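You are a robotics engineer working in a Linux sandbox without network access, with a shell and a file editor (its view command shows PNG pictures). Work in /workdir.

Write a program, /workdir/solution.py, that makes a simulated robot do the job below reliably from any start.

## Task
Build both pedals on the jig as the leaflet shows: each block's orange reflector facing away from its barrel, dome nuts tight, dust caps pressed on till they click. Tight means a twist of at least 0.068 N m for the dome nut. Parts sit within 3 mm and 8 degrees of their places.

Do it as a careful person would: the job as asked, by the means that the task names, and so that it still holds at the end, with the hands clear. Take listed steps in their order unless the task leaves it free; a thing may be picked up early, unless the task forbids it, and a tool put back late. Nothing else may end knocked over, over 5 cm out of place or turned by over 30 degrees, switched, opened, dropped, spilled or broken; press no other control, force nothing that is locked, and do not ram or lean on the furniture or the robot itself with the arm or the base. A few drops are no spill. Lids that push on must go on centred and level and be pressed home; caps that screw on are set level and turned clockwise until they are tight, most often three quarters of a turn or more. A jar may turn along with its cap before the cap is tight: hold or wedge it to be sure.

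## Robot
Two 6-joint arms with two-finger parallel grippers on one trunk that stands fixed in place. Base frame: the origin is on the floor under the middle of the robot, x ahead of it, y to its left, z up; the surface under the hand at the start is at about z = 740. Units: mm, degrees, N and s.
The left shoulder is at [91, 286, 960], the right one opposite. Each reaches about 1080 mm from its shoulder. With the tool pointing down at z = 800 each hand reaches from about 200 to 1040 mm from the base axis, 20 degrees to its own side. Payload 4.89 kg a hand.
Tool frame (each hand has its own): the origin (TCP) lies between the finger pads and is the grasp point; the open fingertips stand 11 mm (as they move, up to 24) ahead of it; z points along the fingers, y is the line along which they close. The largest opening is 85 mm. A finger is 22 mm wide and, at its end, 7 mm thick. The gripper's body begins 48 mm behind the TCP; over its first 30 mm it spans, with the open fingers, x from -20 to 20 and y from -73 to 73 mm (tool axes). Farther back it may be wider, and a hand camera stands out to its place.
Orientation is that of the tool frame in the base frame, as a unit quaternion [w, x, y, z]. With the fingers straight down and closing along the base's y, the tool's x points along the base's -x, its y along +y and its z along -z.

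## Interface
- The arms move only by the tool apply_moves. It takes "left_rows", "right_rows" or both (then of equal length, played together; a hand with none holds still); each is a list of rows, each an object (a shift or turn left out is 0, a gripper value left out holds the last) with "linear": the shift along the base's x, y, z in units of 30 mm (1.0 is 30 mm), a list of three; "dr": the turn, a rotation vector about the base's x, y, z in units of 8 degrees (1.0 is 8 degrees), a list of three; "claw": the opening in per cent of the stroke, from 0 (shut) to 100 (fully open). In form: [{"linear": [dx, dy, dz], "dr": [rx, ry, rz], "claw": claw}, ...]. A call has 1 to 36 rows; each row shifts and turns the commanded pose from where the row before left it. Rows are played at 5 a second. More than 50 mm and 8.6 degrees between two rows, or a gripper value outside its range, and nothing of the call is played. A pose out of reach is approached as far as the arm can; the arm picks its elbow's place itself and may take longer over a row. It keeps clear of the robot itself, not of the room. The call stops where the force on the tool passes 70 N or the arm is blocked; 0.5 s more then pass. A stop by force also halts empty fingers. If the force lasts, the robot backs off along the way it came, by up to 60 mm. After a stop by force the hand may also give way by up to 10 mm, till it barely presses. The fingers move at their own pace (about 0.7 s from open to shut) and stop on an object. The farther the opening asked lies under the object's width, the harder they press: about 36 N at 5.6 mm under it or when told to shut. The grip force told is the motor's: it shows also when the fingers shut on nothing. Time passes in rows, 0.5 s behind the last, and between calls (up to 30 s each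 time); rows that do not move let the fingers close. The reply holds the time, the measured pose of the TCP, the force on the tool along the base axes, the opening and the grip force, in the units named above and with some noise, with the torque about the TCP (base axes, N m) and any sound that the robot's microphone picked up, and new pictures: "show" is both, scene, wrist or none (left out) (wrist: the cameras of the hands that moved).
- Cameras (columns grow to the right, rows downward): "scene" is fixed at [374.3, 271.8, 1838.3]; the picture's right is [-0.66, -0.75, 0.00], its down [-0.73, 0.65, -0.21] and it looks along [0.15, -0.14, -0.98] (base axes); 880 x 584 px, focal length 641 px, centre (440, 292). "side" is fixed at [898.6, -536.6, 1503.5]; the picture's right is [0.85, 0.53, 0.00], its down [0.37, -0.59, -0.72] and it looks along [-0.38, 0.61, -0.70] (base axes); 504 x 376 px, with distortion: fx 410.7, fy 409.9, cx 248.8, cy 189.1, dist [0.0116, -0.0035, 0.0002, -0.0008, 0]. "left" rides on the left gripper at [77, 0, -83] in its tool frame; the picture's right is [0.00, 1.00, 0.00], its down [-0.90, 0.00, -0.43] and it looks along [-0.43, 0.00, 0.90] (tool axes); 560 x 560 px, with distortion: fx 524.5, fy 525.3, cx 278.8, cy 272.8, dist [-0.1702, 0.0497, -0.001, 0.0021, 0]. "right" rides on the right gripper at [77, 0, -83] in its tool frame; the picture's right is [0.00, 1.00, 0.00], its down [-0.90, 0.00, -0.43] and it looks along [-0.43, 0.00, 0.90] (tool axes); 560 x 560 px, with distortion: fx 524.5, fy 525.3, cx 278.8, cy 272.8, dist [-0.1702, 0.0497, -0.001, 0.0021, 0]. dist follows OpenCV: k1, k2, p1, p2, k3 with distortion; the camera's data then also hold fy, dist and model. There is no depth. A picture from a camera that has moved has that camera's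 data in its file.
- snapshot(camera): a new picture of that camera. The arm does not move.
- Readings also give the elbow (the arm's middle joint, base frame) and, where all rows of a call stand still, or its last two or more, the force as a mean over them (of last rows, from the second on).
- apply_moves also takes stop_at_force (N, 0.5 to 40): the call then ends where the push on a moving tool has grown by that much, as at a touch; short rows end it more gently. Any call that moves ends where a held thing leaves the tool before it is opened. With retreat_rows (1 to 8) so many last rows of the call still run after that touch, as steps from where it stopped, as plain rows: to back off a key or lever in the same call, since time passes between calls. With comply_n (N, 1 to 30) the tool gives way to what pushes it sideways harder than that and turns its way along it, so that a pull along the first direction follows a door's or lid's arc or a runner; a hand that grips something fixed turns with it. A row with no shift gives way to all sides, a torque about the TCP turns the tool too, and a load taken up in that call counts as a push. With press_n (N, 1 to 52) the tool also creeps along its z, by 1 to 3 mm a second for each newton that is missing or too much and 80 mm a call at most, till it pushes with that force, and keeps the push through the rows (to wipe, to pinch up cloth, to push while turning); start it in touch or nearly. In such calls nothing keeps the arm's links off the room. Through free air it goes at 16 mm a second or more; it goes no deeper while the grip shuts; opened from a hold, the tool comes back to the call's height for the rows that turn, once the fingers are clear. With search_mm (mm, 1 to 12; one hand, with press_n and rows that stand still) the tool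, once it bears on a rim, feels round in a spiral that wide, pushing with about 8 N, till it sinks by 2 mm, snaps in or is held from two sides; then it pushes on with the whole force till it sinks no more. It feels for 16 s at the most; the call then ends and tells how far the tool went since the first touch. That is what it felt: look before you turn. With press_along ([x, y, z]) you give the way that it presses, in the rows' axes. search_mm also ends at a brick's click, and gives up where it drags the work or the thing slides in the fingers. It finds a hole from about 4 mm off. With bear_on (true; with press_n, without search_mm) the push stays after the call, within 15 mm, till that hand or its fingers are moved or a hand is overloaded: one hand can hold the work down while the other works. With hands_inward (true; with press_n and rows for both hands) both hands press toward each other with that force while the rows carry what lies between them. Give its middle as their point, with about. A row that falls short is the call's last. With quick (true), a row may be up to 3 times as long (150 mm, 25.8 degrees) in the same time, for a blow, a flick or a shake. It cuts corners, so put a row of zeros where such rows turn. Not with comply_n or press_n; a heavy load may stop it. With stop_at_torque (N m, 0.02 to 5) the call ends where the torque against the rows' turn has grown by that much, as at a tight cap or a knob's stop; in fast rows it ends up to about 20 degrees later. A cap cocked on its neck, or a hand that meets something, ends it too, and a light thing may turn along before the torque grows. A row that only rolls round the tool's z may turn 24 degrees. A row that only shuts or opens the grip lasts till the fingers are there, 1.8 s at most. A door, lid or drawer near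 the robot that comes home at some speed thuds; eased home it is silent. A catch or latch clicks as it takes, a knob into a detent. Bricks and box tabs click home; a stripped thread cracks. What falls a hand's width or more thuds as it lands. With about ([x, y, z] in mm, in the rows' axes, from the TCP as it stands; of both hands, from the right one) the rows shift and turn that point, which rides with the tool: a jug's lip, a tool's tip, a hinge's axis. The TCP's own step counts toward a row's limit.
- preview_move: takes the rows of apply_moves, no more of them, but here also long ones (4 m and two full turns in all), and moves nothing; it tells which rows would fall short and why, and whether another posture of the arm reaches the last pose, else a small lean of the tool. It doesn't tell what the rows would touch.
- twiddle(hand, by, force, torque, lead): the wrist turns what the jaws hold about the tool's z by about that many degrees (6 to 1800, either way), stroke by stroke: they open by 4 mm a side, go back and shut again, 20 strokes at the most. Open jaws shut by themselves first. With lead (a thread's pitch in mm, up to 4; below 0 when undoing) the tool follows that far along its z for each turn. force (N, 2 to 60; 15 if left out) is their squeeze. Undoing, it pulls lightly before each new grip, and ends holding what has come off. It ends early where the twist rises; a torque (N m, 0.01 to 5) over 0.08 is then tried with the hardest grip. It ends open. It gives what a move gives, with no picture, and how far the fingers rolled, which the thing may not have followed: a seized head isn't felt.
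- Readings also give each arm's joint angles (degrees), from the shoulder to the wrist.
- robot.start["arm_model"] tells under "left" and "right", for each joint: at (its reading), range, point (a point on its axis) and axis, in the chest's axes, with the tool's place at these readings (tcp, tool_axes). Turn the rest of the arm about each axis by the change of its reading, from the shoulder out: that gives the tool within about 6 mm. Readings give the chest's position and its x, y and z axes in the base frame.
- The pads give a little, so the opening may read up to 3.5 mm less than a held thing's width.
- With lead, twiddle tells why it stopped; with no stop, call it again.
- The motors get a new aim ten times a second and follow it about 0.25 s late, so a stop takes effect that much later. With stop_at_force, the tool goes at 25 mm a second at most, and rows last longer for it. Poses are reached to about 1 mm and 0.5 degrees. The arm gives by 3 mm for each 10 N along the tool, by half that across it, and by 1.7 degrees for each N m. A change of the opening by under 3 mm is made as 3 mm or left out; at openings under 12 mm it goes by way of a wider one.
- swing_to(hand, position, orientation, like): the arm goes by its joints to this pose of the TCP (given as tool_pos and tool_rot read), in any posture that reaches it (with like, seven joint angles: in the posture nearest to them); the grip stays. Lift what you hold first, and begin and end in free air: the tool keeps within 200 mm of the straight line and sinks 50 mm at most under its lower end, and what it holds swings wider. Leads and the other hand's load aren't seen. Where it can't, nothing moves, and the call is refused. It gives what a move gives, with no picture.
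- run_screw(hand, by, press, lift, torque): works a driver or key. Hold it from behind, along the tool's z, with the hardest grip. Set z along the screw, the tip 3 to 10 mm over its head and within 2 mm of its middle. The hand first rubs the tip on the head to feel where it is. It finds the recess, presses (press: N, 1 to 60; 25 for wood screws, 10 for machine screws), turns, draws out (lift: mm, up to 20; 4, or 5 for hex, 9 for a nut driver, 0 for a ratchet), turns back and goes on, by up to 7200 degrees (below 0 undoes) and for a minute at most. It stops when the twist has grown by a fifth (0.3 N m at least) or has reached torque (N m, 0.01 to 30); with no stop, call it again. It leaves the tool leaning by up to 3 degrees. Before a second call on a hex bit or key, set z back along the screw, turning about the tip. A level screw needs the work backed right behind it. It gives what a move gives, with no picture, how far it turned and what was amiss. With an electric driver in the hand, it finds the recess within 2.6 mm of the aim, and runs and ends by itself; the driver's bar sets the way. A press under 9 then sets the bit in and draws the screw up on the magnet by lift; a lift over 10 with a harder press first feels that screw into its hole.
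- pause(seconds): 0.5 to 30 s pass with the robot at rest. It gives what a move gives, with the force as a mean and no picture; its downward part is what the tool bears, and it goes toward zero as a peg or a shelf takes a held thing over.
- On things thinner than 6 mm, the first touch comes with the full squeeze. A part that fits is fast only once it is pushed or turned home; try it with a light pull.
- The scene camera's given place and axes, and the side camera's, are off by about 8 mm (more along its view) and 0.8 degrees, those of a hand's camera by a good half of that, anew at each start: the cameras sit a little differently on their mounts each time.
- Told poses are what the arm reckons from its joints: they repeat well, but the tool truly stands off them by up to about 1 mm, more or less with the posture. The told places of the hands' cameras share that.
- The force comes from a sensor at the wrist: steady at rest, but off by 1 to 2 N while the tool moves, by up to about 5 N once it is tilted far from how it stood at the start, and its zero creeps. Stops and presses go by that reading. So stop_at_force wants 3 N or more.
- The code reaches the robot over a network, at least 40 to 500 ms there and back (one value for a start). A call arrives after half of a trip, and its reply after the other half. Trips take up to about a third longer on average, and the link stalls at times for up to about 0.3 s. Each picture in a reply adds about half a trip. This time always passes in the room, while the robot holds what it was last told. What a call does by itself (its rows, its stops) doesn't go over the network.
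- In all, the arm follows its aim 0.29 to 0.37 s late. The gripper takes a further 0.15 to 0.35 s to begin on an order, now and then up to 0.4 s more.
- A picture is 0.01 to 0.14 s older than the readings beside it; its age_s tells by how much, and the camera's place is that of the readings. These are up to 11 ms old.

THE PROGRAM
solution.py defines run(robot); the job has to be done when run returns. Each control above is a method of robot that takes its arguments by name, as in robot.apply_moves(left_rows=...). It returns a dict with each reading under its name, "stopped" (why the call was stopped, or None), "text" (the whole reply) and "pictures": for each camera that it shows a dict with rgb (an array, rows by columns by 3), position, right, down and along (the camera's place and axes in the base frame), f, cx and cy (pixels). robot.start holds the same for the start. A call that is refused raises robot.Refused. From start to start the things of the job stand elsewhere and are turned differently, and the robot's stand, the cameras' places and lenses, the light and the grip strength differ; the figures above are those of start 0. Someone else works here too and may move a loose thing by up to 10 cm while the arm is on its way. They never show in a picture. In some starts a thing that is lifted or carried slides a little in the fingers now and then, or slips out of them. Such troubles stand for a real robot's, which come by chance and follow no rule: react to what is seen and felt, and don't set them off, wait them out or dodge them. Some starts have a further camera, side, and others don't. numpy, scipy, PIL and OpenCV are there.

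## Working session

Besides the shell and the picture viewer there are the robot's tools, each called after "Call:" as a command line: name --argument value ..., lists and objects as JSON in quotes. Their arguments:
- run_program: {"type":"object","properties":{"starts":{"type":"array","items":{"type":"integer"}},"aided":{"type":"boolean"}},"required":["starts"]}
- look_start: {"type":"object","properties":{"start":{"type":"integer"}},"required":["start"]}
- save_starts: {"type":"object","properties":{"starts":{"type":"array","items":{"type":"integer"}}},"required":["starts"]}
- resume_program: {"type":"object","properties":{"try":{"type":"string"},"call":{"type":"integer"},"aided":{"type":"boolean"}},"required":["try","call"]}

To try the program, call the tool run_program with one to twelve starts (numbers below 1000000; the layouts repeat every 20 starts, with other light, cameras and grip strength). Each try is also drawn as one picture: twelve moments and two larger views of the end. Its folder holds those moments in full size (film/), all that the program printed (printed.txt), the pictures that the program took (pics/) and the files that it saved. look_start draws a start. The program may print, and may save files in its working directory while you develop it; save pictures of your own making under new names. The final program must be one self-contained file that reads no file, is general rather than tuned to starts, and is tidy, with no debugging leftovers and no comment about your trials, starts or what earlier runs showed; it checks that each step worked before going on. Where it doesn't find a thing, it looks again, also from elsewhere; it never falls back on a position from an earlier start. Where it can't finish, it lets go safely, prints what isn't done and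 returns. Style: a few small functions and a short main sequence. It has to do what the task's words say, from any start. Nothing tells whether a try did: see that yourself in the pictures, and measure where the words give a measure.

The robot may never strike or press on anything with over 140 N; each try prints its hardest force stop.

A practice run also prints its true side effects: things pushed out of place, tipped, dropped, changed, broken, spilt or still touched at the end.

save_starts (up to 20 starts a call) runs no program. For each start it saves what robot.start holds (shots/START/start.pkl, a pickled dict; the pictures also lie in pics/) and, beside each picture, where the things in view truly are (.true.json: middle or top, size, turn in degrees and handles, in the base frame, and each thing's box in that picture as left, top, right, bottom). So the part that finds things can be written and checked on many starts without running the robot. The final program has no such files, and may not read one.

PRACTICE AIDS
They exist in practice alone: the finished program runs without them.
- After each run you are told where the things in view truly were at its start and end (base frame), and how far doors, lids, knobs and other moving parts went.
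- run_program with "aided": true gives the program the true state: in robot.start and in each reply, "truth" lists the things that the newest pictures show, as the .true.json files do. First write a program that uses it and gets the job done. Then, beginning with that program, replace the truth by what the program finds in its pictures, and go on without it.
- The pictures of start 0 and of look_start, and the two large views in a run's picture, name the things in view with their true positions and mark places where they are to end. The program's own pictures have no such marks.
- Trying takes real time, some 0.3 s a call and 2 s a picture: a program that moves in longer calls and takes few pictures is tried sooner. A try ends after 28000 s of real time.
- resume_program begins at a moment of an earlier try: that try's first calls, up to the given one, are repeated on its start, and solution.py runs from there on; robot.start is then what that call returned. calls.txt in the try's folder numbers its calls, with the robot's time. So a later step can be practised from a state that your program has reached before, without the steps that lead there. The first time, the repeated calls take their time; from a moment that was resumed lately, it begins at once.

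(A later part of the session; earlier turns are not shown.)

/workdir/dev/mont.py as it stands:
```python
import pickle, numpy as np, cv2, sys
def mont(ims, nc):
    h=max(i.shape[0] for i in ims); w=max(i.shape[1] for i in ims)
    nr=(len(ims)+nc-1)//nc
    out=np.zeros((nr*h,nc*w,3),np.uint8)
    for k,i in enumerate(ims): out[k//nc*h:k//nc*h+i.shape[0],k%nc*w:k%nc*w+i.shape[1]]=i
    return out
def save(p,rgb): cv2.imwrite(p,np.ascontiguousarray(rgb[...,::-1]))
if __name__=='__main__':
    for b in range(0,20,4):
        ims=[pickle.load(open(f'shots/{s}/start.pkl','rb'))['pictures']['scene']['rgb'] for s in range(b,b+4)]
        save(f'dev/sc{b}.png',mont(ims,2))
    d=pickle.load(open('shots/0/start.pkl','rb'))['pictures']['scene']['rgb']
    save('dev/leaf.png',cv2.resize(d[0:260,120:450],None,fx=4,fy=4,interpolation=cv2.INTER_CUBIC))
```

```bash
cd /workdir && cat src/c_vision.py src/d_arm.py
```

```text
# ---------------------------------------------------------------- seeing

class View:
    """A picture with its camera's pose, and the things known to stand in front of the camera."""

    def __init__(self, picture, pose, covers=()):
        self.pose, self.covers = pose, list(covers)
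        self.focal = np.array([picture["f"], picture.get("fy", picture["f"])])
        self.middle = np.array([picture["cx"], picture["cy"]])
        self.dist = np.array(picture.get("dist", np.zeros(5)), float)
        self.image = cv2.GaussianBlur(np.asarray(picture["rgb"], np.float32), (0, 0), 0.8)
        self.size = np.array(self.image.shape[1::-1])
        self.tone = 12 * np.sqrt(self.image + 10)  # lifts the faint edges on dark rubber
        self.maps = {}

    @property
    def eye(self):
        return self.pose[:3, 3]

    def pixels(self, points):
        q = put(inv(self.pose), points)
        x, y = np.moveaxis(q[..., :2] / q[..., 2:].clip(1e-3), -1, 0)
        k1, k2, p1, p2, k3 = self.dist
        r = (x * x + y * y).clip(0, 1.2)
        scale = 1 + r * (k1 + r * (k2 + r * k3))
        return np.stack([x * scale + 2 * p1 * x * y + p2 * (r + 2 * x * x),
                         y * scale + 2 * p2 * x * y + p1 * (r + 2 * y * y)], -1) * self.focal + self.middle

    def inside(self, pixels):
        return ((pixels > 2) & (pixels < self.size - 3)).all(-1)

    def shows(self, points, others=()):
        """Which of the points are in the picture, with nothing in front of them."""
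        shown = self.inside(self.pixels(points))
        for cover in [*self.covers, *others]:
            if shown.any():
                back = inv(cover.pose)
                shown[shown] = ~cover.shape.hides(put(back, self.eye), put(back, points[shown]))
        return shown

    def paint(self, name):
        """Where the picture has this colour, from 0 to 1."""
        if name not in self.maps:
            smooth = cv2.GaussianBlur(self.image, (0, 0), 1.0)
            r, g, b = np.moveaxis(np.log(smooth + 8), -1, 0)
            level = np.log(np.percentile(smooth.max(2), 70) + 8)
            margins = {
                "green": lambda: [g - r - 0.17, g - b + 0.08],
                "blue": lambda: [b - g - 0.3, b - r - 0.5],
                "brass": lambda: [g - b - 0.45, 0.45 - (r - g)],
                "orange": lambda: [r - b - 0.38, r - g - 0.12],
                "black": lambda: [level - 0.3 - np.maximum(r, g), 0.2 - abs(g - r), 0.45 - abs(b - g)],
                "steel": lambda: [0.3 - (g - r), 0.35 - (r - b), 0.3 - (b - g), g - level + 0.7],
            }[name]()
            self.maps[name] = (np.min(margins, 0) * 8 + 0.5).clip(0, 1).astype(np.float32)
        return self.maps[name]

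    def grain(self, blur):
        if blur not in self.maps:
            self.maps[blur] = grain_of(self.tone, blur)
        return self.maps[blur]

    def edges(self, thing, others=()):
        """The thing's visible edge points, their normals in the picture, their lengths there, and their share."""
        shown = thing.shape.outline(put(inv(thing.pose), self.eye))
        points = put(thing.pose, thing.shape.points[shown])
        strokes = self.pixels(points + 0.1 * thing.shape.strokes[shown] @ thing.pose[:3, :3].T) - self.pixels(points)
        lengths = norm(strokes, axis=1) + 1e-9
        free = self.shows(points, others)
        normals = strokes[:, ::-1] * [1, -1] / lengths[:, None]
        return points[free], normals[free], 10 * lengths[free], free.mean()

    def nearest_edges(self, points, normals, reach):
        """The picture's edge next to each point, along its normal, and that edge's strength."""
        steps = span(reach + 1, 0.5)
        pixels = self.pixels(points)
        profile = sample(self.tone, pixels[:, None] + steps[:, None] * normals[:, None])
        slope = norm(profile[:, 2:] - profile[:, :-2], axis=2)
        before, here, after, steps = slope[:, :-2], slope[:, 1:-1], slope[:, 2:], steps[2:-2]
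        peaks = np.sqrt(here) * (here >= before) * (here >= after) * np.exp(-0.5 * (steps / reach) ** 2)
        best = np.arange(len(points)), peaks.argmax(1)
        bend = np.minimum(before[best] - 2 * here[best] + after[best], -1e-6)
        offset = steps[best[1]] + 0.25 * ((before[best] - after[best]) / bend).clip(-1, 1)
        return pixels + offset[:, None] * normals, (here[best] / 7).clip(0, 1) ** 2 * (peaks[best] > 0)


def camera_pose(picture):
    pose = frame(*picture["position"])
    pose[:3, :3] = Rotation.from_matrix(np.array([picture[k] for k in ("right", "down", "along")]).T).as_matrix()
    return pose


def sample(image, pixels):
    pixels = np.ascontiguousarray(pixels, np.float32)
    return cv2.remap(image, pixels if pixels.ndim == 3 else pixels[None], None, cv2.INTER_LINEAR,
                     borderMode=cv2.BORDER_REPLICATE)


def grain_of(image, blur):
    """Strength and direction of the edges, as the cosine and sine of the doubled angle."""
    dx, dy = (cv2.Sobel(image, -1, *order, scale=1 / 8) for order in ((1, 0), (0, 1)))
    xx, yy, xy = (cv2.GaussianBlur(cv2.transform(a * b, np.ones((1, 3))), (0, 0), blur)
                  for a, b in ((dx, dx), (dy, dy), (dx, dy)))
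    return np.dstack([xx - yy, 2 * xy]) / (xx + yy + 3 + 3 * np.median((xx + yy)[::4, ::4]))[..., None]


def doubled(normals):
    return np.c_[normals[:, 0] ** 2 - normals[:, 1] ** 2, 2 * normals[:, 0] * normals[:, 1]]


def match(thing, views, others=(), shifts=np.zeros((1, 3)), blur=0.7):
    """How well the thing's edges agree with the pictures' (up to 1), for each shift of it."""
    total, length, seen = np.zeros(len(shifts)), 1e-9, 0.0
    for view in views:
        points, normals, lengths, share = view.edges(thing, others)
        if share:
            grain = sample(view.grain(blur), view.pixels(points + shifts[:, None]))
            total += (grain * doubled(normals) * lengths[:, None]).sum((1, 2))
            length, seen = length + lengths.sum(), seen + share
    return total / length * min(1.0, seen / 0.4)


def painted(points, paints, views, others=()):
    """The share of these colours at the points, and how many of them were seen."""
    seen = [np.max([sample(view.paint(name), view.pixels(points))[0] for name in paints], 0)[view.shows(points, others)]
            for view in views]
    seen = np.concatenate([[], *seen])
    return seen.sum() / max(len(seen), 1), len(seen)


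def scan(thing, poses, shifts, views, others=(), blur=1.2):
    """The best match among the poses, each tried at all the shifts."""
    found = []
    for pose in poses:
        scores = match(Thing(thing.shape, pose), views, others, shifts, blur)
        found.append((scores.max(), frame(*shifts[scores.argmax()]) @ pose))
    return Thing(thing.shape, max(found, key=lambda entry: entry[0])[1], thing.kind)


def refine(things, views, slack, others=(), axes=np.eye(4), reaches=(4, 3, 2, 1.5)):
    """Moves the things as one, to fit the edges. slack: how freely they shift along and turn about the axes."""
    pivot = frame(*things[0].centre)
    pivot[:3, :3] = axes[:3, :3]
    slack, state = np.array(slack, float), np.zeros(6)

    def motion(amounts):
        x, y, z, roll, pitch, yaw = amounts * slack
        return pivot @ frame(x, y, z, yaw, pitch, roll) @ inv(pivot)

    def misses(amounts):
        moved = motion(amounts)
        return np.concatenate([((view.pixels(put(moved, points)) - found) * normals).sum(1)
                               for view, points, normals, found, _ in pairs])

    for reach in reaches:
        group, pairs = [thing.moved(motion(state)) for thing in things], []
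        for view, thing in product(views, group):
            points, normals, lengths, _ = view.edges(thing, [*others, *(t for t in group if t is not thing)])
            if len(points):
                found, strength = view.nearest_edges(points, normals, reach)
                pairs.append((view, put(inv(motion(state)), points), normals, found, strength * lengths / 8))
        if not pairs:
            break
        miss, step = misses(state), np.zeros(6)
        slopes = np.array([(misses(state + 0.01 * e) - miss) / 0.01 for e in np.eye(6)]).T
        for _ in range(4):
            weights = np.concatenate([pair[4] for pair in pairs]) / (1 + (3 * (miss + slopes @ step) / reach) ** 2)
            step = -np.linalg.solve(slopes.T @ (slopes * weights[:, None]) + np.eye(6), slopes.T @ (weights * miss) + state)
        state += step
    return [thing.moved(motion(state)) for thing in things]


def find_board(pictures):
    """The kit's rough pose in the base frame, from the green of its board."""
    views = [View(picture, camera_pose(picture)) for picture in pictures]
    xs, ys = np.arange(100, 1400, 5.0), np.arange(-900, 900, 5.0)
    ground = grid(xs, ys, [TABLE_HEIGHT + BOARD_THICKNESS]).reshape(len(xs), len(ys), 3)
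    green = sum(sample(view.paint("green") - 0.25, view.pixels(ground)) * view.inside(view.pixels(ground)) for view in views)
    found = []
    for yaw in span(60, 1.5):
        local = put(frame(yaw=-yaw), grid(span(450, 5), span(450, 5))).reshape(181, 181, 3)
        cover = cv2.filter2D(green, -1, (abs(local[..., :2]) < BOARD_SIZE / 2).all(2).astype(np.float32),
                             borderType=cv2.BORDER_CONSTANT)
        found.append((cover.max() * 25 / BOARD_SIZE.prod(), ground.reshape(-1, 3)[cover.argmax()], yaw))
    share, middle, yaw = max(found, key=lambda entry: entry[0])
    if share < 0.25:
        raise Trouble("the board is not in sight")
    return frame(*middle, yaw) @ frame(*-BOARD_MIDDLE)


def resting(kind, attitude):
    """The part in this attitude on the plane z = 0, its middle over the origin."""
    pose = frame(0, 0, 0, 0, *attitude)
    return frame(*-put(pose, kind.shape.centre)[:2], -put(pose, kind.shape.corners)[:, 2].min()) @ pose


def plan_grain(views, plane, fineness):
    """The views' edges, laid on a level grid of points and averaged, on a finer grid."""
    def fine(values):
        return cv2.resize(values.astype(np.float32), None, fx=fineness, fy=fineness)

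    grain, weight = 0.0, 0.3
    for view in views:
        pixels = view.pixels(plane)
        nearness = fine(view.inside(pixels) * (300 / norm(plane - view.eye, axis=2)) ** 2)[..., None]
        grain, weight = grain + grain_of(sample(view.tone, fine(pixels)), 0.8) * nearness, weight + nearness
    return grain / weight


def likely_places(kind, attitude, views, cell=1.25):
    """The poses, best first, at which the part's outline from above shows on the table, the board or the jig."""
    pose = resting(kind, attitude)
    shown = kind.shape.outline(put(inv(pose), 1e5 * UP))
    points, strokes = put(pose, kind.shape.points[shown]), kind.shape.strokes[shown] @ pose[:3, :3].T
    points, strokes = (rows[norm(strokes[:, :2], axis=1) > 2 * abs(strokes[:, 2])] for rows in (points, strokes))
    lengths, reach = norm(strokes, axis=1)[:, None], int(norm(points[:, :2], axis=1).max() / cell) + 2
    found = []
    for level, middle, size in SUPPORTS:
        plane = grid(*(m + span(s / 2 + 15, 4 * cell) for m, s in zip(middle, size)), [level + np.median(points[:, 2])])
        grain = plan_grain(views, plane.reshape(len(set(plane[:, 0])), -1, 3), 4)
        best = yaws = np.zeros(grain.shape[:2], np.float32)
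        for yaw in np.arange(0, 360 if attitude[0] % 180 else kind.period or 1, 7.5):
            turn, kernel = frame(yaw=yaw), np.zeros((2 * reach + 1, 2 * reach + 1, 2), np.float32)
            cells = (put(turn, points) / cell + reach + 0.5).astype(int)
            np.add.at(kernel, (cells[:, 0], cells[:, 1]), doubled(put(turn, strokes) * [1, -1, 0] / lengths) * lengths)
            score = sum(cv2.filter2D(grain[..., k], -1, kernel[..., k]) for k in (0, 1)) / lengths.sum()
            best, yaws = np.maximum(best, score), np.where(score > best, yaw, yaws)
        for i, j in np.argwhere((best == cv2.dilate(best, np.ones((15, 15), np.uint8))) & (best > 0.15)):
            x, y = plane[0, :2] + cell * np.array([i - 1.5, j - 1.5])
            if support(x, y, 0) == level or support(x, y, 5) == level:
                found.append((best[i, j], frame(x, y, level, yaws[i, j]) @ pose))
    return [pose for _, pose in sorted(found, key=lambda entry: -entry[0])]


def colouring(thing, views, others=()):
    """The share of the part that has its proper colour."""
    shape, paint = thing.shape, thing.kind.paint
    points = put(thing.pose, shape.centre + (shape.points[::3] - shape.centre) * (0.9 if paint == "steel" else 0.7))
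    return painted(points, (paint, "orange") if thing.kind is BLOCK else (paint,), views, others)[0]


def belief(thing, views, others=()):
    return match(thing, views, others)[0] * min(1.0, colouring(thing, views, others) / 0.6)


def settle(thing, views, others, within=3.0, slack=(3, 3, 0.5, 0.5, 0.5, 5)):
    """The part at the pose nearby that fits the views best."""
    turns = span(within * 2, 6) if thing.kind.period or abs(thing.pose[2, 2]) < 0.7 else [0]
    poses = [frame(*thing.centre, turn) @ frame(*-thing.centre) @ thing.pose for turn in turns]
    thing = scan(thing, poses, grid(span(within, 1), span(within, 1)), views, others)
    return refine([thing], views, slack, others)[0]


# ---------------------------------------------------------------- moving

CRUISE = SPINDLE_TOP + 25  # nothing on the bench but the leaflet is this high


class Arm:
    """One arm: its latest readings, its moves and its camera."""
    STROKE, WRIST, KNUCKLE, SIDESTEP, LENGTH = 85.0, 242.0, 100.0, 133.8, 817.0

    def __init__(self, robot, name, kit):
        self.robot, self.name, self.side = robot, name, 1 if name == "left" else -1
        self.kit = kit  # the kit's pose in the base frame, as this arm reckons it
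        self.base = np.add(robot.start["chest position"], robot.start["arm_model"][name]["point"][0])
        self.reply, self.heard = robot.start, ""
        self.mount = inv(self.sight(robot.start)) @ camera_pose(robot.start["pictures"][name])

    def read(self, name):
        return np.array(self.reply[f"{self.name}_{name}"], float)

    @property
    def gap(self):
        return float(self.read("finger_gap"))

    @property
    def tool(self):
        return self.tool_in(self.reply)

    def tool_in(self, reply):
        pose = frame(*reply[f"{self.name}_tool_pos"])
        pose[:3, :3] = Rotation.from_quat(np.roll(reply[f"{self.name}_tool_rot"], -1)).as_matrix()
        return inv(self.kit) @ pose

    def sight(self, reply):
        """The TCP with the told axes of the camera, which are finer than those of the tool."""
        pose = camera_pose(reply["pictures"][self.name])
        pose[:3, 3] = reply[f"{self.name}_tool_pos"]
        return pose

    def posture(self, tool):
        """For this pose of the tool: the arm's spare length, and the twist of its last joint."""
        tool = self.kit @ tool
        wrist = tool[:3, 3] - self.WRIST * tool[:3, 2] - self.base
        heading = np.arctan2(wrist[1], wrist[0]) + self.side * np.arcsin(min(1, self.SIDESTEP / norm(wrist[:2])))
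        across = np.array([-np.sin(heading), np.cos(heading), 0])
        ahead = np.cross(tool[:3, 2], across)
        forearm_end = wrist + self.side * self.SIDESTEP * across - self.KNUCKLE * ahead / norm(ahead)
        return self.LENGTH - norm(forearm_end), -np.degrees(np.arctan2(*across @ tool[:3, :2]))

    def reaches(self, *tools):
        return all(spare > 12 and abs(twist) < 160 for spare, twist in map(self.posture, tools))

    def drawn_in(self, tool):
        """The nearest pose to this one that the arm reaches."""
        tool = tool @ frame(yaw=self.posture(tool)[1] - np.clip(self.posture(tool)[1], -150, 150))
        inward = put(inv(self.kit), self.base)[:2] - tool[:2, 3]
        while self.posture(tool)[0] < 10:
            tool = frame(*10 * inward / norm(inward)) @ tool
        return tool

    def rows(self, start, end, step, turn):
        """Rows from one pose to another, the wrist turning the way that it can."""
        twist = self.posture(end)[1] - self.posture(start)[1]
        if abs(twist) > 100:
            halfway = frame(*(end - start)[:3, 3] / 2) @ start @ frame(yaw=-twist / 2)
            return self.rows(start, halfway, step, turn) + self.rows(halfway, end, step, turn)
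        start, end = self.kit @ start, self.kit @ end
        shift = (end - start)[:3, 3]
        spin = Rotation.from_matrix(end[:3, :3] @ start[:3, :3].T).as_rotvec(degrees=True)
        n = int(np.ceil(max(norm(shift) / step, norm(spin) / turn) - 1e-6))
        return [{"linear": list(shift / n / 30), "dr": list(spin / n / 8)} for _ in range(n)]

    def play(self, rows, **options):
        """Plays the rows; returns why they were stopped, if they were."""
        for i in range(0, max(len(rows), 1), 36):
            self.reply = self.robot.apply_moves(**{f"{self.name}_rows": rows[i:i + 36] or [{}]}, **options)
            self.heard += self.reply["text"].partition("heard:")[2].partition("\n")[0]
            if self.reply["stopped"]:
                break
        return self.reply["stopped"]

    def move(self, *poses, step=45.0):
        """Moves through free air."""
        starts = (self.tool, *poses)
        stopped = self.play([row for a, b in zip(starts, poses) for row in self.rows(a, b, step, 8.0)])
        if stopped:
            raise Trouble(stopped)

    def feel(self, pose, step=5.0, force=5.0):
        """Moves gently; true if something was touched on the way."""
        return bool(self.play(self.rows(self.tool, pose, step, 8.0), stop_at_force=force))

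    def sink(self, height, step, force=5.0):
        """Feels its way straight down, yielding to the sides; true if it got to this height."""
        for _ in range(8):
            before = self.tool[2, 3]
            if before <= height or not self.feel(raised(self.tool, height - before), step, force):
                return True
            if before - self.tool[2, 3] < 0.7:
                break
        return False

    def travel(self, target, hanging=30.0):
        """Moves over the spindles and in front of the leaflet; hanging: how far hand or load reach below the TCP."""
        def way_up(pose):
            rise = max(0.0, CRUISE + hanging - pose[2, 3])
            way = [self.drawn_in(raised(pose, by)) for by in (min(rise, 90), rise)]
            return [*way, frame(x=min(0.0, 125 - way[1][0, 3])) @ way[1]]

        self.move(*way_up(self.tool), *way_up(target)[::-1], target)

    def jaws(self, gap):
        if abs(gap - self.gap) > 1:
            self.play([{"claw": 100 * min(gap, self.STROKE) / self.STROKE}])

    def holds(self, kind):
        return abs(self.gap - kind.width) < 2.5 and self.read("gripper_force") > 8

    def view(self, reply):
        hand = hand_at(self.tool_in(reply), reply[f"{self.name}_finger_gap"])
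        return View(reply["pictures"][self.name], inv(self.kit) @ self.sight(reply) @ self.mount, [hand])

    def look(self, pose=None):
        if pose is not None:
            self.travel(self.drawn_in(pose))
        self.play([], show="wrist")
        return self.view(self.reply)

    def park(self):
        aside = inv(self.kit) @ frame(330, self.side * 520, self.kit[2, 3] + 300) @ DOWN
        if norm((self.tool - aside)[:3, 3]) > 20:
            self.travel(aside)


def aim(target, at, yaw=0.0, pitch=0.0):
    """The pose of the tool that has the target at this point of the tool frame."""
    return frame(*target, yaw, pitch) @ DOWN @ frame(*-np.array(at, float))


def calibrate(arm):
    """Finds how the camera truly sits on the hand, from all-round views of an outer plate."""
    def fitted(plate, view, within):
        plate = scan(plate, [plate.pose], grid(span(within, 2), span(within, 2)), [view], blur=2.0)
        return refine([plate], [view], (10, 10, 10, 3, 3, 5), reaches=(6, 4, 3, 2, 1.5, 1.5))[0]

    def misses(state):
        for view, sight in zip(views, sights):
            view.pose = sight @ arm.mount @ frame(*state[:6])
        return np.ravel([view.pixels(put(plate.pose @ frame(*state[6:]), OUTER.shape.corners)) for view in views]) - seen

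    side, (x, y, z, _) = arm.side, OUTER.rests[0]
    view = arm.look(aim((x, side * y, z), (-40, 0, 270)))
    plates = [fitted(Thing(OUTER.shape, pose, OUTER), view, 4) for pose in likely_places(OUTER, (0, 0), [view])[:5]]
    plate = max(plates, key=lambda plate: belief(plate, [view]), default=None)
    if not plate or belief(plate, [view]) < 0.65:
        raise Trouble("no outer plate in sight")
    shots = [(view, plate)]
    for at, yaw, pitch in (((-40, 0, 125), 0, -28), ((0, 0, 125), 0, 28), ((0, 40, 130), -80, 0), ((-60, -70, 240), -80, 0),
                           ((-90, 60, 240), 110, 0), ((0, -40, 130), 110, 0)):
        arm.move(arm.drawn_in(aim(plate.centre, at, side * yaw, pitch)))
        view = arm.look()
        shots.append((view, fitted(plate, view, 20)))
    views, plates = zip(*[(view, plate) for view, plate in shots if belief(plate, [view]) > 0.6])
    sights = [view.pose @ inv(arm.mount) for view in views]
    seen = np.ravel([view.pixels(put(plate.pose, OUTER.shape.corners)) for view, plate in zip(views, plates)])
    fit = least_squares(misses, np.zeros(10), loss="soft_l1", f_scale=0.5)
    if len(views) < 6 or fit.fun.std() > 1.5:
        raise Trouble("the views of the outer plate disagree")
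    arm.mount = arm.mount @ frame(*fit.x[:6])
```

```bash
cd /workdir && cat src/e_bench.py src/f_hands.py
```

```text
# ---------------------------------------------------------------- knowing where things are

@dataclass(eq=False)
class Pedal:
    pose: np.ndarray  # under its spindle, turned as its inner plate is
    parts: list = field(default_factory=list)

    def place(self, kind, offset):
        """The pose that a part has in this pedal; a block's reflector faces outward."""
        return self.pose @ frame(0, offset, kind.seat, {OUTER: 90, BLOCK: 90 * np.sign(offset)}.get(kind, 0))

    def measure(self, views, others):
        """Finds the spindle and the pedal's turn about it anew."""
        jig, = refine([JIG.moved(frame(*self.pose[:2, 3] - self.spindle))], views, (1, 1, 0, 0, 0, 0), [*others, *self.parts])
        self.shift(frame(*jig.pose[:2, 3] + self.spindle - self.pose[:2, 3]))
        if len(self.parts) > 1:
            parts = refine(self.parts, views, (0.4, 0.4, 0, 0, 0, 3), others, reaches=(8, 6, 4, 3, 2, 1.5))
            turn = unpack(parts[0].pose @ inv(self.parts[0].pose))[3]
            self.shift(self.pose @ frame(yaw=turn) @ inv(self.pose))

    @property
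    def spindle(self):
        return np.array([0.0, SPINDLE_Y * np.sign(self.pose[1, 3])])

    def shift(self, motion):
        for thing in (self, *self.parts):
            thing.pose = motion @ thing.pose


class Bench:
    """The arms, the loose parts as last seen, and the pedals as far as they are built."""

    def __init__(self, robot):
        kit = find_board(robot.start["pictures"].values())
        self.arms = [Arm(robot, name, kit) for name in ("left", "right")]
        self.pedals = [Pedal(frame(y=y)) for y in (SPINDLE_Y, -SPINDLE_Y)]
        self.leaflet, self.loose = LEAFLET, []
        self.lost_at = None  # where the part that is missing was last
        self.bumps = []  # tool poses at which the hand met something unforeseen

    def things(self, *but):
        fitted = [part for pedal in self.pedals for part in pedal.parts]
        return [thing for thing in (JIG, PLINTH, RESTS, self.leaflet, *self.loose, *fitted) if thing not in but]

    def missing(self, kind):
        return 2 * len(kind.offsets) - sum(thing.kind is kind for thing in self.things())

    def use(self, arm):
        """Gives this arm the bench to itself."""
        self.arms[arm is self.arms[0]].park()
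        return arm

    def nearest_arm(self, point):
        return self.use(max(self.arms, key=lambda arm: arm.posture(frame(*point[:2], 250) @ DOWN)[0]))

    def overview(self, arm):
        """Pictures of the arm's half of the board, with the readings."""
        replies = []
        for x, y, yaw in ((-100, 90, 0), (-100, 290, 0), (-100, 470, 0), (0, 420, -80), (40, 380, 0), (0, 200, 80)):
            arm.look(frame(x, arm.side * y, 260, arm.side * yaw) @ DOWN)
            replies.append(arm.reply)
        return replies

    def survey(self):
        """Calibrates each arm against the kit, then finds the leaflet and all the parts."""
        views = []
        for arm in self.arms:
            self.use(arm).jaws(arm.STROKE)
            calibrate(arm)
            replies = self.overview(arm)
            near = [arm.view(reply) for reply in replies]
            rests = scan(RESTS, [frame(yaw=yaw) for yaw in (-1.5, 0, 1.5)], grid(span(24, 2), span(24, 2), span(6, 6)),
                         near[:2], blur=2.0)
            rests, _ = refine([rests, JIG.moved(rests.pose)], near, (5, 5, 5, 0, 0, 1), reaches=(6, 4, 3, 2, 1.5))
            if match(JIG.moved(rests.pose), near) < 0.3:
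                raise Trouble("the jig is not in sight")
            arm.kit = arm.kit @ rests.pose
            views += [arm.view(reply) for reply in replies]
        self.leaflet = scan(LEAFLET, [frame(y=y) for y in span(150, 50)], grid(span(16, 2), span(24, 2)), views, blur=2.0)
        self.loose = []
        for kind in STEPS:
            self.detect_resting(kind, views)
        for kind in STEPS:
            self.detect(kind, views)

    def detect_resting(self, kind, views):
        for (x, y, z, yaw), side in product(kind.rests, (1, -1)):
            part = settle(Thing(kind.shape, frame(x, side * y, z, yaw), kind), views, self.things(), 1 if kind is NUT else 3)
            if self.missing(kind) and belief(part, views, self.things()) > kind.plain and clearance(part, self.loose, 0) > -3:
                self.loose.append(part)

    def detect(self, kind, views):
        """Notes the parts of this kind that are missing and show in the views."""
        def free(part):
            pegged = kind in (BLOCK, BARREL) and part.pose[2, 2] > 0.9
            return clearance(part, self.things(RESTS if pegged else None), 0) > -3

        self.detect_resting(kind, views)
        found, others = [], self.things()
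        for attitude in ((0, 0), *kind.lying):
            if sum(score > 0.65 for score, _ in found) < self.missing(kind):
                parts = (Thing(kind.shape, pose, kind) for pose in likely_places(kind, attitude, views)[:150])
                parts = islice((part for part in parts if free(part) and colouring(part, views, others) > 0.4), 10)
                found += [(belief(part, views, others), part) for part in (settle(p, views, others) for p in parts)]
        for score, part in sorted(found, key=lambda entry: -entry[0]):
            if score > kind.plain and self.missing(kind) and free(part):
                self.loose.append(part)

    def views_round(self, point, yaws=(0, 120, -120)):
        """Views of a point from several sides, taken as they are asked for."""
        arm = self.nearest_arm(point)
        arm.jaws(arm.STROKE)
        for yaw in yaws:
            yield arm.look(aim((*point[:2], 0), (-70, 0, 195), yaw))

    def find(self, kind):
        """The loose parts of this kind; if one is missing, it is looked for where it was, then everywhere."""
        if self.missing(kind) and self.lost_at is not None:
            self.detect(kind, list(self.views_round(self.lost_at)))
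        self.lost_at = None
        if not any(part.kind is kind for part in self.loose):
            views = []
            for arm in self.arms:
                self.use(arm).jaws(arm.STROKE)
                views += [arm.view(reply) for reply in self.overview(arm)]
                views += [arm.look(frame(x, arm.side * y, 260) @ DOWN) for x, y in ((-260, 120), (-260, 380), (-60, 600))]
            self.detect(kind, views)
        return [part for part in self.loose if part.kind is kind]

    def lose(self, part, why):
        self.loose.remove(part)
        self.lost_at = part.centre
        raise Trouble(f"the {part.kind.name} {why}")

    def recheck(self, part, views):
        """Measures a loose part again."""
        others = self.things(part)
        seen = settle(part, views, others, 6)
        if belief(seen, views, others) < 0.8 * part.kind.plain:
            self.lose(part, "is not where it was")
        part.pose = seen.pose

    def face_reflector(self, block):
        """Turns the block's frame so that its x points out of the reflector."""
        corner = wrap(unpack(block.pose)[3] + 45, 90)
        for view in self.views_round(block.centre, wrap(corner + np.array([0, 180, 90, -90]))):
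            self.recheck(block, [view])
            for face in (block.pose @ frame(yaw=yaw) for yaw in (0, 90, 180, 270)):
                share, count = painted(put(face, REFLECTOR), ("orange",), [view], self.things(block))
                if put(inv(face), view.eye)[0] > 55 and count >= 6 and share > 0.6:
                    block.pose = face
                    return
        raise Trouble("the block's reflector does not show")


# ---------------------------------------------------------------- handling parts

@dataclass
class Plan:
    arm: Arm
    start: np.ndarray  # the part's pose, turned end for end if that suits better
    grip: np.ndarray  # the tool's pose in the part's frame
    goal: np.ndarray
    opening: float


def hanging(kind):
    """How far a held part can reach below the TCP."""
    return kind.grip + fingertip(kind.width) + 5


def plan(bench, part, goals, leans=(0, 20, -20, 45, -45)):
    """The best way to take the part and bring it to one of the goals, or None."""
    kind, others, rooms = part.kind, [GROUND, *bench.things(part)], {}

    def room(tool, opening):
        key = tool.round(1).tobytes(), opening
        if key not in rooms:
            hand = hand_at(tool @ frame(z=fingertip(kind.width) - fingertip(opening)), opening)
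            rooms[key] = clearance(hand, others, 8.0)
        return rooms[key]

    def effort(arm, tool):
        key = tool.round(1).tobytes(), arm.name
        if key not in rooms:
            stretched = not arm.reaches(raised(tool, CRUISE + hanging(kind) - tool[2, 3]))
            bumps = sum(norm((tool - bump) @ [0, 20, 20, 1]) < 12 for bump in bench.bumps)
            outward = put(tool, [0, 0, -100])[:2] - (-100, 150 * arm.side)
            rooms[key] = (abs(arm.posture(tool)[1]) / 90 + norm(outward) / 100 + 5 * bumps + 2 * stretched
                          if tool[2, 2] < -0.65 and arm.reaches(tool, raised(tool, 90)) else np.inf)
        return rooms[key]

    starts = [part.pose]
    if kind in (BARREL, BLOCK, BEARING, OUTER):
        starts.append(part.pose @ frame(z=kind.shape.corners[:, 2].max(), roll=180))
    ways = []
    for yaw, lean, lift in product(np.arange(0, 360, kind.period or 15), leans, (0, 2)):
        grip = frame(z=kind.grip + lift + 4, yaw=yaw, pitch=lean) @ DOWN @ frame(z=4 - fingertip(kind.width))
        for arm, start in product(bench.arms, starts):
            first = abs(lean) / 8 + 4 * lift + effort(arm, start @ grip)
            if first < np.inf:
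                ways += [(first + effort(arm, goal @ grip) + narrow / 3, Plan(arm, start, grip, goal, kind.width + 14 - narrow))
                         for goal, narrow in product(goals, (0, 6))]
    best, least = None, np.inf
    for cost, way in sorted(ways, key=lambda entry: entry[0]):
        if cost >= least:
            break
        spare = room(way.start @ way.grip, way.opening), room(way.goal @ way.grip, kind.width + 8)
        cost += sum(12 / max(gap, 0.1) - 1.5 for gap in spare)
        if min(spare) > 0.7 and cost < least:
            best, least = way, cost
    return best


class Load:
    """A part in the fingers. Its pose in the tool frame is corrected by how far it is seen to slide."""

    def __init__(self, arm, kind, pose):
        self.arm, self.kind, self.pose = arm, kind, pose
        self.seen = self.fitted(arm.look(), pose)

    def fitted(self, view, pose):
        tool = self.arm.tool
        part, = refine([Thing(self.kind.shape, tool @ pose)], [view], (2, 0.3, 2, 0.3, 4, 0.5), axes=tool)
        return inv(tool) @ part.pose

    def check(self):
        """Takes a picture and follows the part if it has slid."""
        if not self.arm.holds(self.kind):
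            raise Trouble(f"the {self.kind.name} has slipped out of the fingers")
        view, tool, shape = self.arm.look(), self.arm.tool, self.kind.shape
        seen = self.fitted(view, self.seen)
        before, now = (view.pixels(put(tool @ pose, shape.corners)) for pose in (self.seen, seen))
        print("    slide", np.round([norm(now - before, axis=1).mean(), match(Thing(shape, tool @ seen), [view])[0]], 2), unpack(seen @ inv(self.seen)).round(1))
        if norm(now - before, axis=1).mean() > 2:
            self.pose, self.seen = seen @ inv(self.seen) @ self.pose, seen
        return view


def take(bench, part, way):
    """Looks at the part from just above, grips it, and returns its pose in the tool frame."""
    arm, kind = bench.use(way.arm), part.kind
    part.pose, planned = way.start, way.start @ way.grip
    arm.jaws(arm.STROKE)
    arm.travel(raised(planned, max(135 - planned[2, 3], 50)))
    bench.recheck(part, [arm.look()])
    tool = part.pose @ way.grip
    if norm((tool - planned) @ [0, 20, 0, 1]) > 4:
        raise Trouble(f"the {kind.name} has shifted")
    arm.jaws(way.opening)
    arm.move(raised(tool, arm.tool[2, 3] - tool[2, 3]))
    if arm.feel(tool) and arm.tool[2, 3] > tool[2, 3] + 2:
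        bench.bumps.append(tool)
        raise Trouble(f"the hand met something beside the {kind.name}")
    arm.jaws(0)
    if not arm.holds(kind):
        arm.jaws(way.opening)
        bench.lose(part, "is not in the fingers")
    bench.loose.remove(part)
    x, _, z = put(inv(arm.tool), tool[:3, 3])
    held = Load(arm, kind, frame(x, 0, z) @ inv(way.grip))
    if arm.feel(raised(arm.tool, 20), 4, 10):
        arm.jaws(way.opening)
        bench.lost_at = part.centre
        raise Trouble(f"the {kind.name} does not come up")
    return held


def let_go(arm, kind, rise):
    arm.jaws(kind.width + 8)
    arm.move(raised(arm.tool, rise), step=20)


def put_aside(bench, part):
    """Stands the part up on a free spot of the board that both arms reach."""
    def space(spot):
        return clearance(Thing(part.shape, frame(*spot), part.kind), bench.things(part), 45) - norm(spot - [-150, 0, 0]) / 20

    spot = max(grid((-170, -140, -100), span(300, 20)), key=space)
    way = plan(bench, part, [frame(*spot, yaw) for yaw in range(0, 360, 30)])
    if not way:
        raise Trouble(f"the {part.kind.name} cannot be got at")
    held = take(bench, part, way)
    tool = way.goal @ inv(held.pose)
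    way.arm.travel(raised(tool, 110), hanging(part.kind))
    way.arm.move(raised(tool, 20), step=20)
    way.arm.feel(raised(tool, -4), step=2, force=4)
    bench.loose.append(Thing(part.shape, way.goal, part.kind))
    let_go(way.arm, part.kind, 60)


def thread(bench, arm, held, pedal, offset, turn):
    """Lowers the held part on to its spindle or rod, and returns its pose there."""
    kind = held.kind
    entry = (ROD_TOP if offset else SPINDLE_TOP) - kind.seat

    def tool_at(height):
        return raised(pedal.place(kind, offset) @ turn, height) @ inv(held.pose)

    def height():
        return (arm.tool @ held.pose)[2, 3] - kind.seat

    arm.travel(tool_at(entry + 30), hanging(kind))
    for _ in range(2):
        view = held.check()
        pedal.measure([view], [Thing(kind.shape, arm.tool @ held.pose), *bench.things(JIG, *pedal.parts)])
        seat = tool_at(kind.early)[2, 3]
        for hop in ((0, 0), (1.3, 0), (-1.3, 0), (0, 1.3), (0, -1.3), (2.8, 0), (-2.8, 0)):
            arm.move(tool_at(entry + 4) @ frame(*hop), step=15)
            if arm.sink(max(tool_at(entry - 9)[2, 3], seat + 1.5), 1.5, 8) and arm.sink(seat + 5, 5, 8):
                arm.feel(raised(arm.tool, seat - 3 - arm.tool[2, 3]), 1) and height() > kind.early + 1 and arm.sink(seat - 3, 1)
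            print("    on", kind.name, hop, round(height() - kind.early, 1), (arm.tool - tool_at(0))[:2, 3].round(1))
            if height() < kind.early + (1.8 if kind is NUT else 4):
                return pedal.place(kind, offset) @ turn
            arm.move(raised(arm.tool, entry + 4 - height()), step=15)
        arm.move(tool_at(entry + 30), step=15)
    raise Trouble(f"the {kind.name} does not go on")


def tighten(arm, nut):
    """Runs the nut down stroke by stroke, then turns it on in small steps till the twist is well past tight."""
    def twist(readings):
        return np.mean([(arm.play([]), arm.read("torque")[2])[1] for _ in range(readings)])

    def turned(tool, angle, sink=0.0):
        return frame(*nut[:2, 3], -sink, -angle) @ frame(*-nut[:2, 3]) @ tool

    lowest, zero = NUT.seat + NUT.grip + fingertip(NUT.width) + 0.4, twist(3)
    for stroke in range(14):
        angle = 20 * ((arm.posture(arm.tool)[1] + 152) // 20)
        start, sink = arm.tool, np.clip(arm.tool[2, 3] - lowest, 0, angle / 360)
        poses = [turned(start, a, sink * a / angle) for a in np.arange(0, angle + 1, 20)]
        rows = [row for a, b in zip(poses, poses[1:]) for row in arm.rows(a, b, 5, 20 if stroke else 8)]
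        if arm.play(rows, stop_at_torque=0.07):
            for _ in range(int(min(20, (arm.posture(arm.tool)[1] + 165) // 4))):
                arm.play([{"dr": [0, 0, -0.5]}])
                if twist(3) - zero > 0.115 or arm.gap > NUT.width + 1.1:
                    return
        yaw = unpack(arm.tool @ DOWN)[3]
        back = 60 * ((152 - arm.posture(arm.tool)[1]) // 60)
        height = max(arm.tool[2, 3] - 0.3, lowest)
        arm.jaws(NUT.width + 8)
        arm.play([{"dr": [0, 0, 2.5]}] * int(back // 20))
        arm.move(frame(*nut[:2, 3], height, yaw + back) @ DOWN)
        arm.jaws(0)
        if not arm.holds(NUT):
            raise Trouble("the dome nut is not on its rod")
    raise Trouble("the dome nut does not get tight")


def press(arm, cap):
    """Pushes the cap down with the shut fingertips, a little harder each time, till it clicks."""
    arm.jaws(0)
    top = frame(*cap[:2, 3], CAP.seat + 17 + fingertip(0), unpack(arm.tool @ DOWN)[3]) @ DOWN
    arm.move(arm.drawn_in(raised(top, 8)), step=15)
    zero = arm.read("wrist_force")[2]
    arm.feel(raised(top, -3), step=1.5)
    while "snap" not in arm.heard and arm.read("wrist_force")[2] - zero < 58 and arm.tool[2, 3] > top[2, 3] - 4:
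        arm.play([{"linear": [0, 0, -1.5 / 30]}])
    arm.move(raised(top, 40), step=15)
    if "snap" not in arm.heard:
        raise Trouble("the dust cap does not click")


def fit(bench, kind, pedal, offset):
    """Fetches a part and puts it into its place in the pedal."""
    place = pedal.place(kind, offset)
    parts = sorted(bench.find(kind), key=lambda part: norm(part.centre - place[:3, 3]))
    if not parts:
        raise Trouble(f"no {kind.name} is in sight")
    part, way = parts[0], None
    if abs(part.pose[2, 2]) > 0.7:
        if kind is BLOCK:
            bench.face_reflector(part)
        turns = [0] if kind is BLOCK else np.arange(0, 360, 180 if kind.period == 180 else 30)
        goals = [raised(place @ frame(yaw=turn), kind.early) for turn in turns]
        way = plan(bench, part, goals, (0,) if kind is NUT else (0, 20, -20))
    if not way:
        put_aside(bench, part)
        raise Trouble(f"the {kind.name} had to be put down on the way")
    arm = way.arm
    arm.heard = ""
    held = take(bench, part, way)
    pose = thread(bench, arm, held, pedal, offset, inv(raised(place, kind.early)) @ way.goal)
    if kind is NUT:
        tighten(arm, pose)
    let_go(arm, kind, SPINDLE_TOP + 20 - kind.seat - kind.grip)
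    if kind is CAP and "snap" not in arm.heard:
        press(arm, pose)
    arm.jaws(arm.STROKE)
    pedal.parts.append(Thing(kind.shape, pose, kind))
    view = arm.look(aim(pedal.pose[:3, 3], (-25, 0, 215), unpack(arm.tool @ DOWN)[3]))
    pedal.measure([view], bench.things(JIG, *pedal.parts))
    print("  seated", kind.name, arm.name, arm.reply["clock"], round(belief(pedal.parts[-1], [view], bench.things(pedal.parts[-1])), 2), unpack(pedal.pose)[[0, 1, 3]].round(1))


def square(bench, pedal):
    """Turns the pedal back in line with the jig, by closing the jaws on its outer plate."""
    way = plan(bench, next(part for part in pedal.parts if part.kind is OUTER), [frame(*pedal.pose[:2, 3], OUTER.seat, 90)], (0, 20, -20))
    arm, tool = bench.use(way.arm), way.goal @ way.grip
    arm.jaws(way.opening)
    arm.travel(raised(tool, 30))
    arm.feel(tool)
    arm.jaws(0)
    let_go(arm, OUTER, 40)


def persist(bench, step, *details):
    for _ in range(4):
        try:
            return step(bench, *details)
        except Trouble as trouble:
            print("TROUBLE", trouble)
            for arm in bench.arms:
                if arm.read("gripper_force") > 8 and arm.gap > 3:
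                    raise
                if arm.gap < 3:
                    bench.lost_at = arm.tool[:3, 3]
                    arm.jaws(30)
    raise Trouble("gave up")


def run(robot):
    bench = Bench(robot)
    try:
        persist(bench, Bench.survey)
        for kind in STEPS:
            for pedal, offset in product(bench.pedals, kind.offsets):
                persist(bench, fit, kind, pedal, offset)
        for pedal in bench.pedals:
            persist(bench, square, pedal)
    except Trouble as trouble:
        print("Not done:", trouble)
    for arm in bench.arms:
        arm.park()
```

```bash
cd /workdir && cat dev/rec.py dev/replay.py dev/log.py dev/lib.py; ls runs; ls runs/011_start25 | head -30
```

```text
# ---- development only: records all replies
import pickle as _pickle, time as _time


class Recorder:
    def __init__(self, robot):
        self._robot, self.start, self.Refused = robot, robot.start, robot.Refused
        self._file = open("calls.pkl", "wb")
        self._put("start", {}, robot.start)

    def _put(self, name, kw, reply):
        reply = dict(reply, wall=_time.time(), cpu=_time.process_time())
        if reply.get("pictures"):
            reply["pictures"] = {k: {**p, "rgb": cv2.imencode(".png", p["rgb"])[1]} for k, p in reply["pictures"].items()}
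        _pickle.dump((name, kw, reply), self._file)
        self._file.flush()

    def __getattr__(self, name):
        def call(**kw):
            reply = getattr(self._robot, name)(**kw)
            self._put(name, kw, reply)
            return reply
        return call


_run = run


def run(robot):
    import sys
    out, sys.stdout = sys.stdout, open("log.txt", "w", buffering=1)
    try:
        _run(Recorder(robot))
    finally:
        sys.stdout = out
        print("".join(line[:110].rstrip() + "\n" for line in open("log.txt") if not line.startswith(" "))[-700:])
"""Helpers to look at recorded runs with the current source."""
from lib import *
import os
class Done(Exception): pass
class Replay:
    Refused=RuntimeError
    def __init__(s,run,upto): s.C=calls(run); s.start=decoded(s.C[0][2]); s.i=0; s.upto=upto
    def __getattr__(s,name):
        def call(**kw):
            s.i+=1
            if s.i>s.upto or s.i>=len(s.C): raise Done
            return decoded(s.C[s.i][2])
        return call
def number(run): return int(run.split('start')[1])
def opened(run):
    """A bench with the run's calibration (cached), and the run's calls."""
    r=Replay(run,10**6); f=f'/workdir/dev/cache/{run}.pkl'
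    if not os.path.exists(f):
        ns={}; exec(open(f'/workdir/runs/{run}/solution.py').read().split('# ---- development only')[0],ns)
        b=ns['Bench'](r); ns['Bench'].detect=lambda *a,**k:None; b.survey()
        os.makedirs('/workdir/dev/cache',exist_ok=True); pickle.dump(([(a.kit,a.mount) for a in b.arms],b.leaflet.pose),open(f,'wb'))
    cal,leaf=pickle.load(open(f,'rb')); b=Bench(r); b.leaflet=Thing(LEAFLET.shape,leaf)
    for a,(k,m) in zip(b.arms,cal): a.kit,a.mount=k,m
    return b,r.C
def view_at(b,C,i):
    name,kw,r=C[i]; a=b.arms['left_rows' not in kw]; a.reply=decoded(r); return a,a.view(a.reply)
def truth_at(run,C,i):
    K=kit(number(run)); out=[]
    for t in C[i][2].get('truth') or []:
        k=NAMES.get(t['name'])
        if k: out.append(Thing(k.shape,inv(K)@frame(*t['centre'],t['yaw']+(90 if k in (INNER,NUT) else 0),t['tilt'])@frame(*-k.shape.centre),k))
    return out
def sheet(ims,cols,name='a.png'):
    ims=list(ims); ims+=[np.zeros_like(ims[0])]*(-len(ims)%cols)
    cv2.imwrite('/workdir/dev/'+name,np.vstack([np.hstack(ims[i:i+cols]) for i in range(0,len(ims),cols)])[...,::-1])
from lib import *
run=sys.argv[1]; a=int(sys.argv[2]) if len(sys.argv)>2 else 0; b=int(sys.argv[3]) if len(sys.argv)>3 else 10**6
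s=int(run.split('start')[1]); K=kit(s); C=calls(run)
for i,(name,kw,r) in enumerate(C):
    if not a<=i<=b or name=='start': continue
    arm=kw.get('hand') or ('left' if 'left_rows' in kw else 'right'); rows=kw.get(arm+'_rows',[])
    p=frame(*r[arm+'_tool_pos']); p[:3,:3]=Rotation.from_quat(np.roll(r[arm+'_tool_rot'],-1)).as_matrix(); u=unpack(inv(K)@p@DOWN)
    sh=np.sum([np.array(x.get('linear',[0,0,0]))*30 for x in rows],0); dr=np.sum([np.array(x.get('dr',[0,0,0]))*8 for x in rows],0)
    f=lambda v,d=1:' '.join(f'{x:.{d}f}' for x in np.atleast_1d(v))
    print(i,f"{r['clock']:.0f}",arm[0],f'n{len(rows)}','d',f(sh),('r '+f(dr,0)) if np.abs(dr).max()>.5 else '',*[f"claw{x['claw']:.0f}" for x in rows if 'claw' in x],*[f'{k[-6:]}={v}' for k,v in kw.items() if 'rows' not in k],'| @',f(u),'F',f(r[arm+'_wrist_force']),'Tz',r[arm+'_torque'][2],'g',r[arm+'_finger_gap'],r[arm+'_gripper_force'],r['stopped'] or '',r.get('heard',''))
import glob, json, pickle, sys, time
exec(compile(''.join(open(f).read() for f in sorted(glob.glob('/workdir/src/*.py'))),'core','exec'))
from mont import mont, save
np.set_printoptions(precision=2,suppress=True,linewidth=170)
def draw(v,things,scale=1,box=None,others=(),col=(255,0,255),im=None):
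    if im is None: im=cv2.resize(v.image.clip(0,255).astype(np.uint8),None,fx=scale,fy=scale,interpolation=cv2.INTER_CUBIC)
    for t in things:
        P=v.edges(t,[o for o in others if o is not t])[0]
        for u in ((v.pixels(P)+.5)*scale-.5).round().astype(int): im[u[1]:u[1]+1+(scale>1),u[0]:u[0]+1+(scale>1)]=col
    if box:
        c=(v.pixels(things[0].centre)+.5)*scale; return cv2.getRectSubPix(im,(box,box),(float(round(c[0]))+.5,float(round(c[1]))+.5))
    return im
def truth(s): return json.load(open(f'/workdir/shots/{s%20}/pics/000_scene.true.json'))['things']
def kit(s):
    b=truth(s)[0]['centre']; return frame(b[0]+125.4,b[1]-69.6,754)
def calls(run):
    out=[]
    with open(f'/workdir/runs/{run}/calls.pkl','rb') as f:
        while True:
            try: out.append(pickle.load(f))
            except (EOFError,pickle.UnpicklingError): return out
def decoded(reply):
    if not reply.get('pictures'): return reply
    return {**reply,'pictures':{k:{**p,'rgb':cv2.imdecode(p['rgb'],1)} for k,p in reply['pictures'].items()}}
NAMES={'ball bearing':BEARING,'inner plate with tie rods':INNER,'pedal barrel':BARREL,'rubber block':BLOCK,'outer plate':OUTER,'dome nut':NUT,'dust cap':CAP}
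def all_truth(C):
    out=[]
    for _,_,r in C:
        for t in r.get('truth') or []:
            if not any(t['name']==u['name'] and norm(np.subtract(t['centre'],u['centre']))<5 for u in out): out.append(t)
    return out

class Stub:
    def __init__(s,start): s.start=decoded(start)
def true_things(s):
    K=kit(s); out=[]
    for t in truth(s):
        k=NAMES.get(t['name'])
        if not k: continue
        yaw=t['yaw']+(90 if k in (INNER,NUT) else 0)
        p=frame(*t['centre'],yaw,t['tilt'])@frame(*-k.shape.centre)
        out.append(Thing(k.shape,inv(K)@p,k))
    return out
002_start0
003_start0
004_start0
005_start0
006_start0
007_start0
008_start1
008_start12
008_start17
008_start6
009_start0
009_start1
009_start12
009_start4
010_start0
010_start1
010_start12
010_start4
011_start22
011_start23
011_start25
011_start26
011_start27
011_start28
011_start29
011_start31
011_start33
011_start36
011_start37
011_start39
calls.pkl
calls.txt
film
film.png
log.txt
pics
printed.txt
solution.py
```

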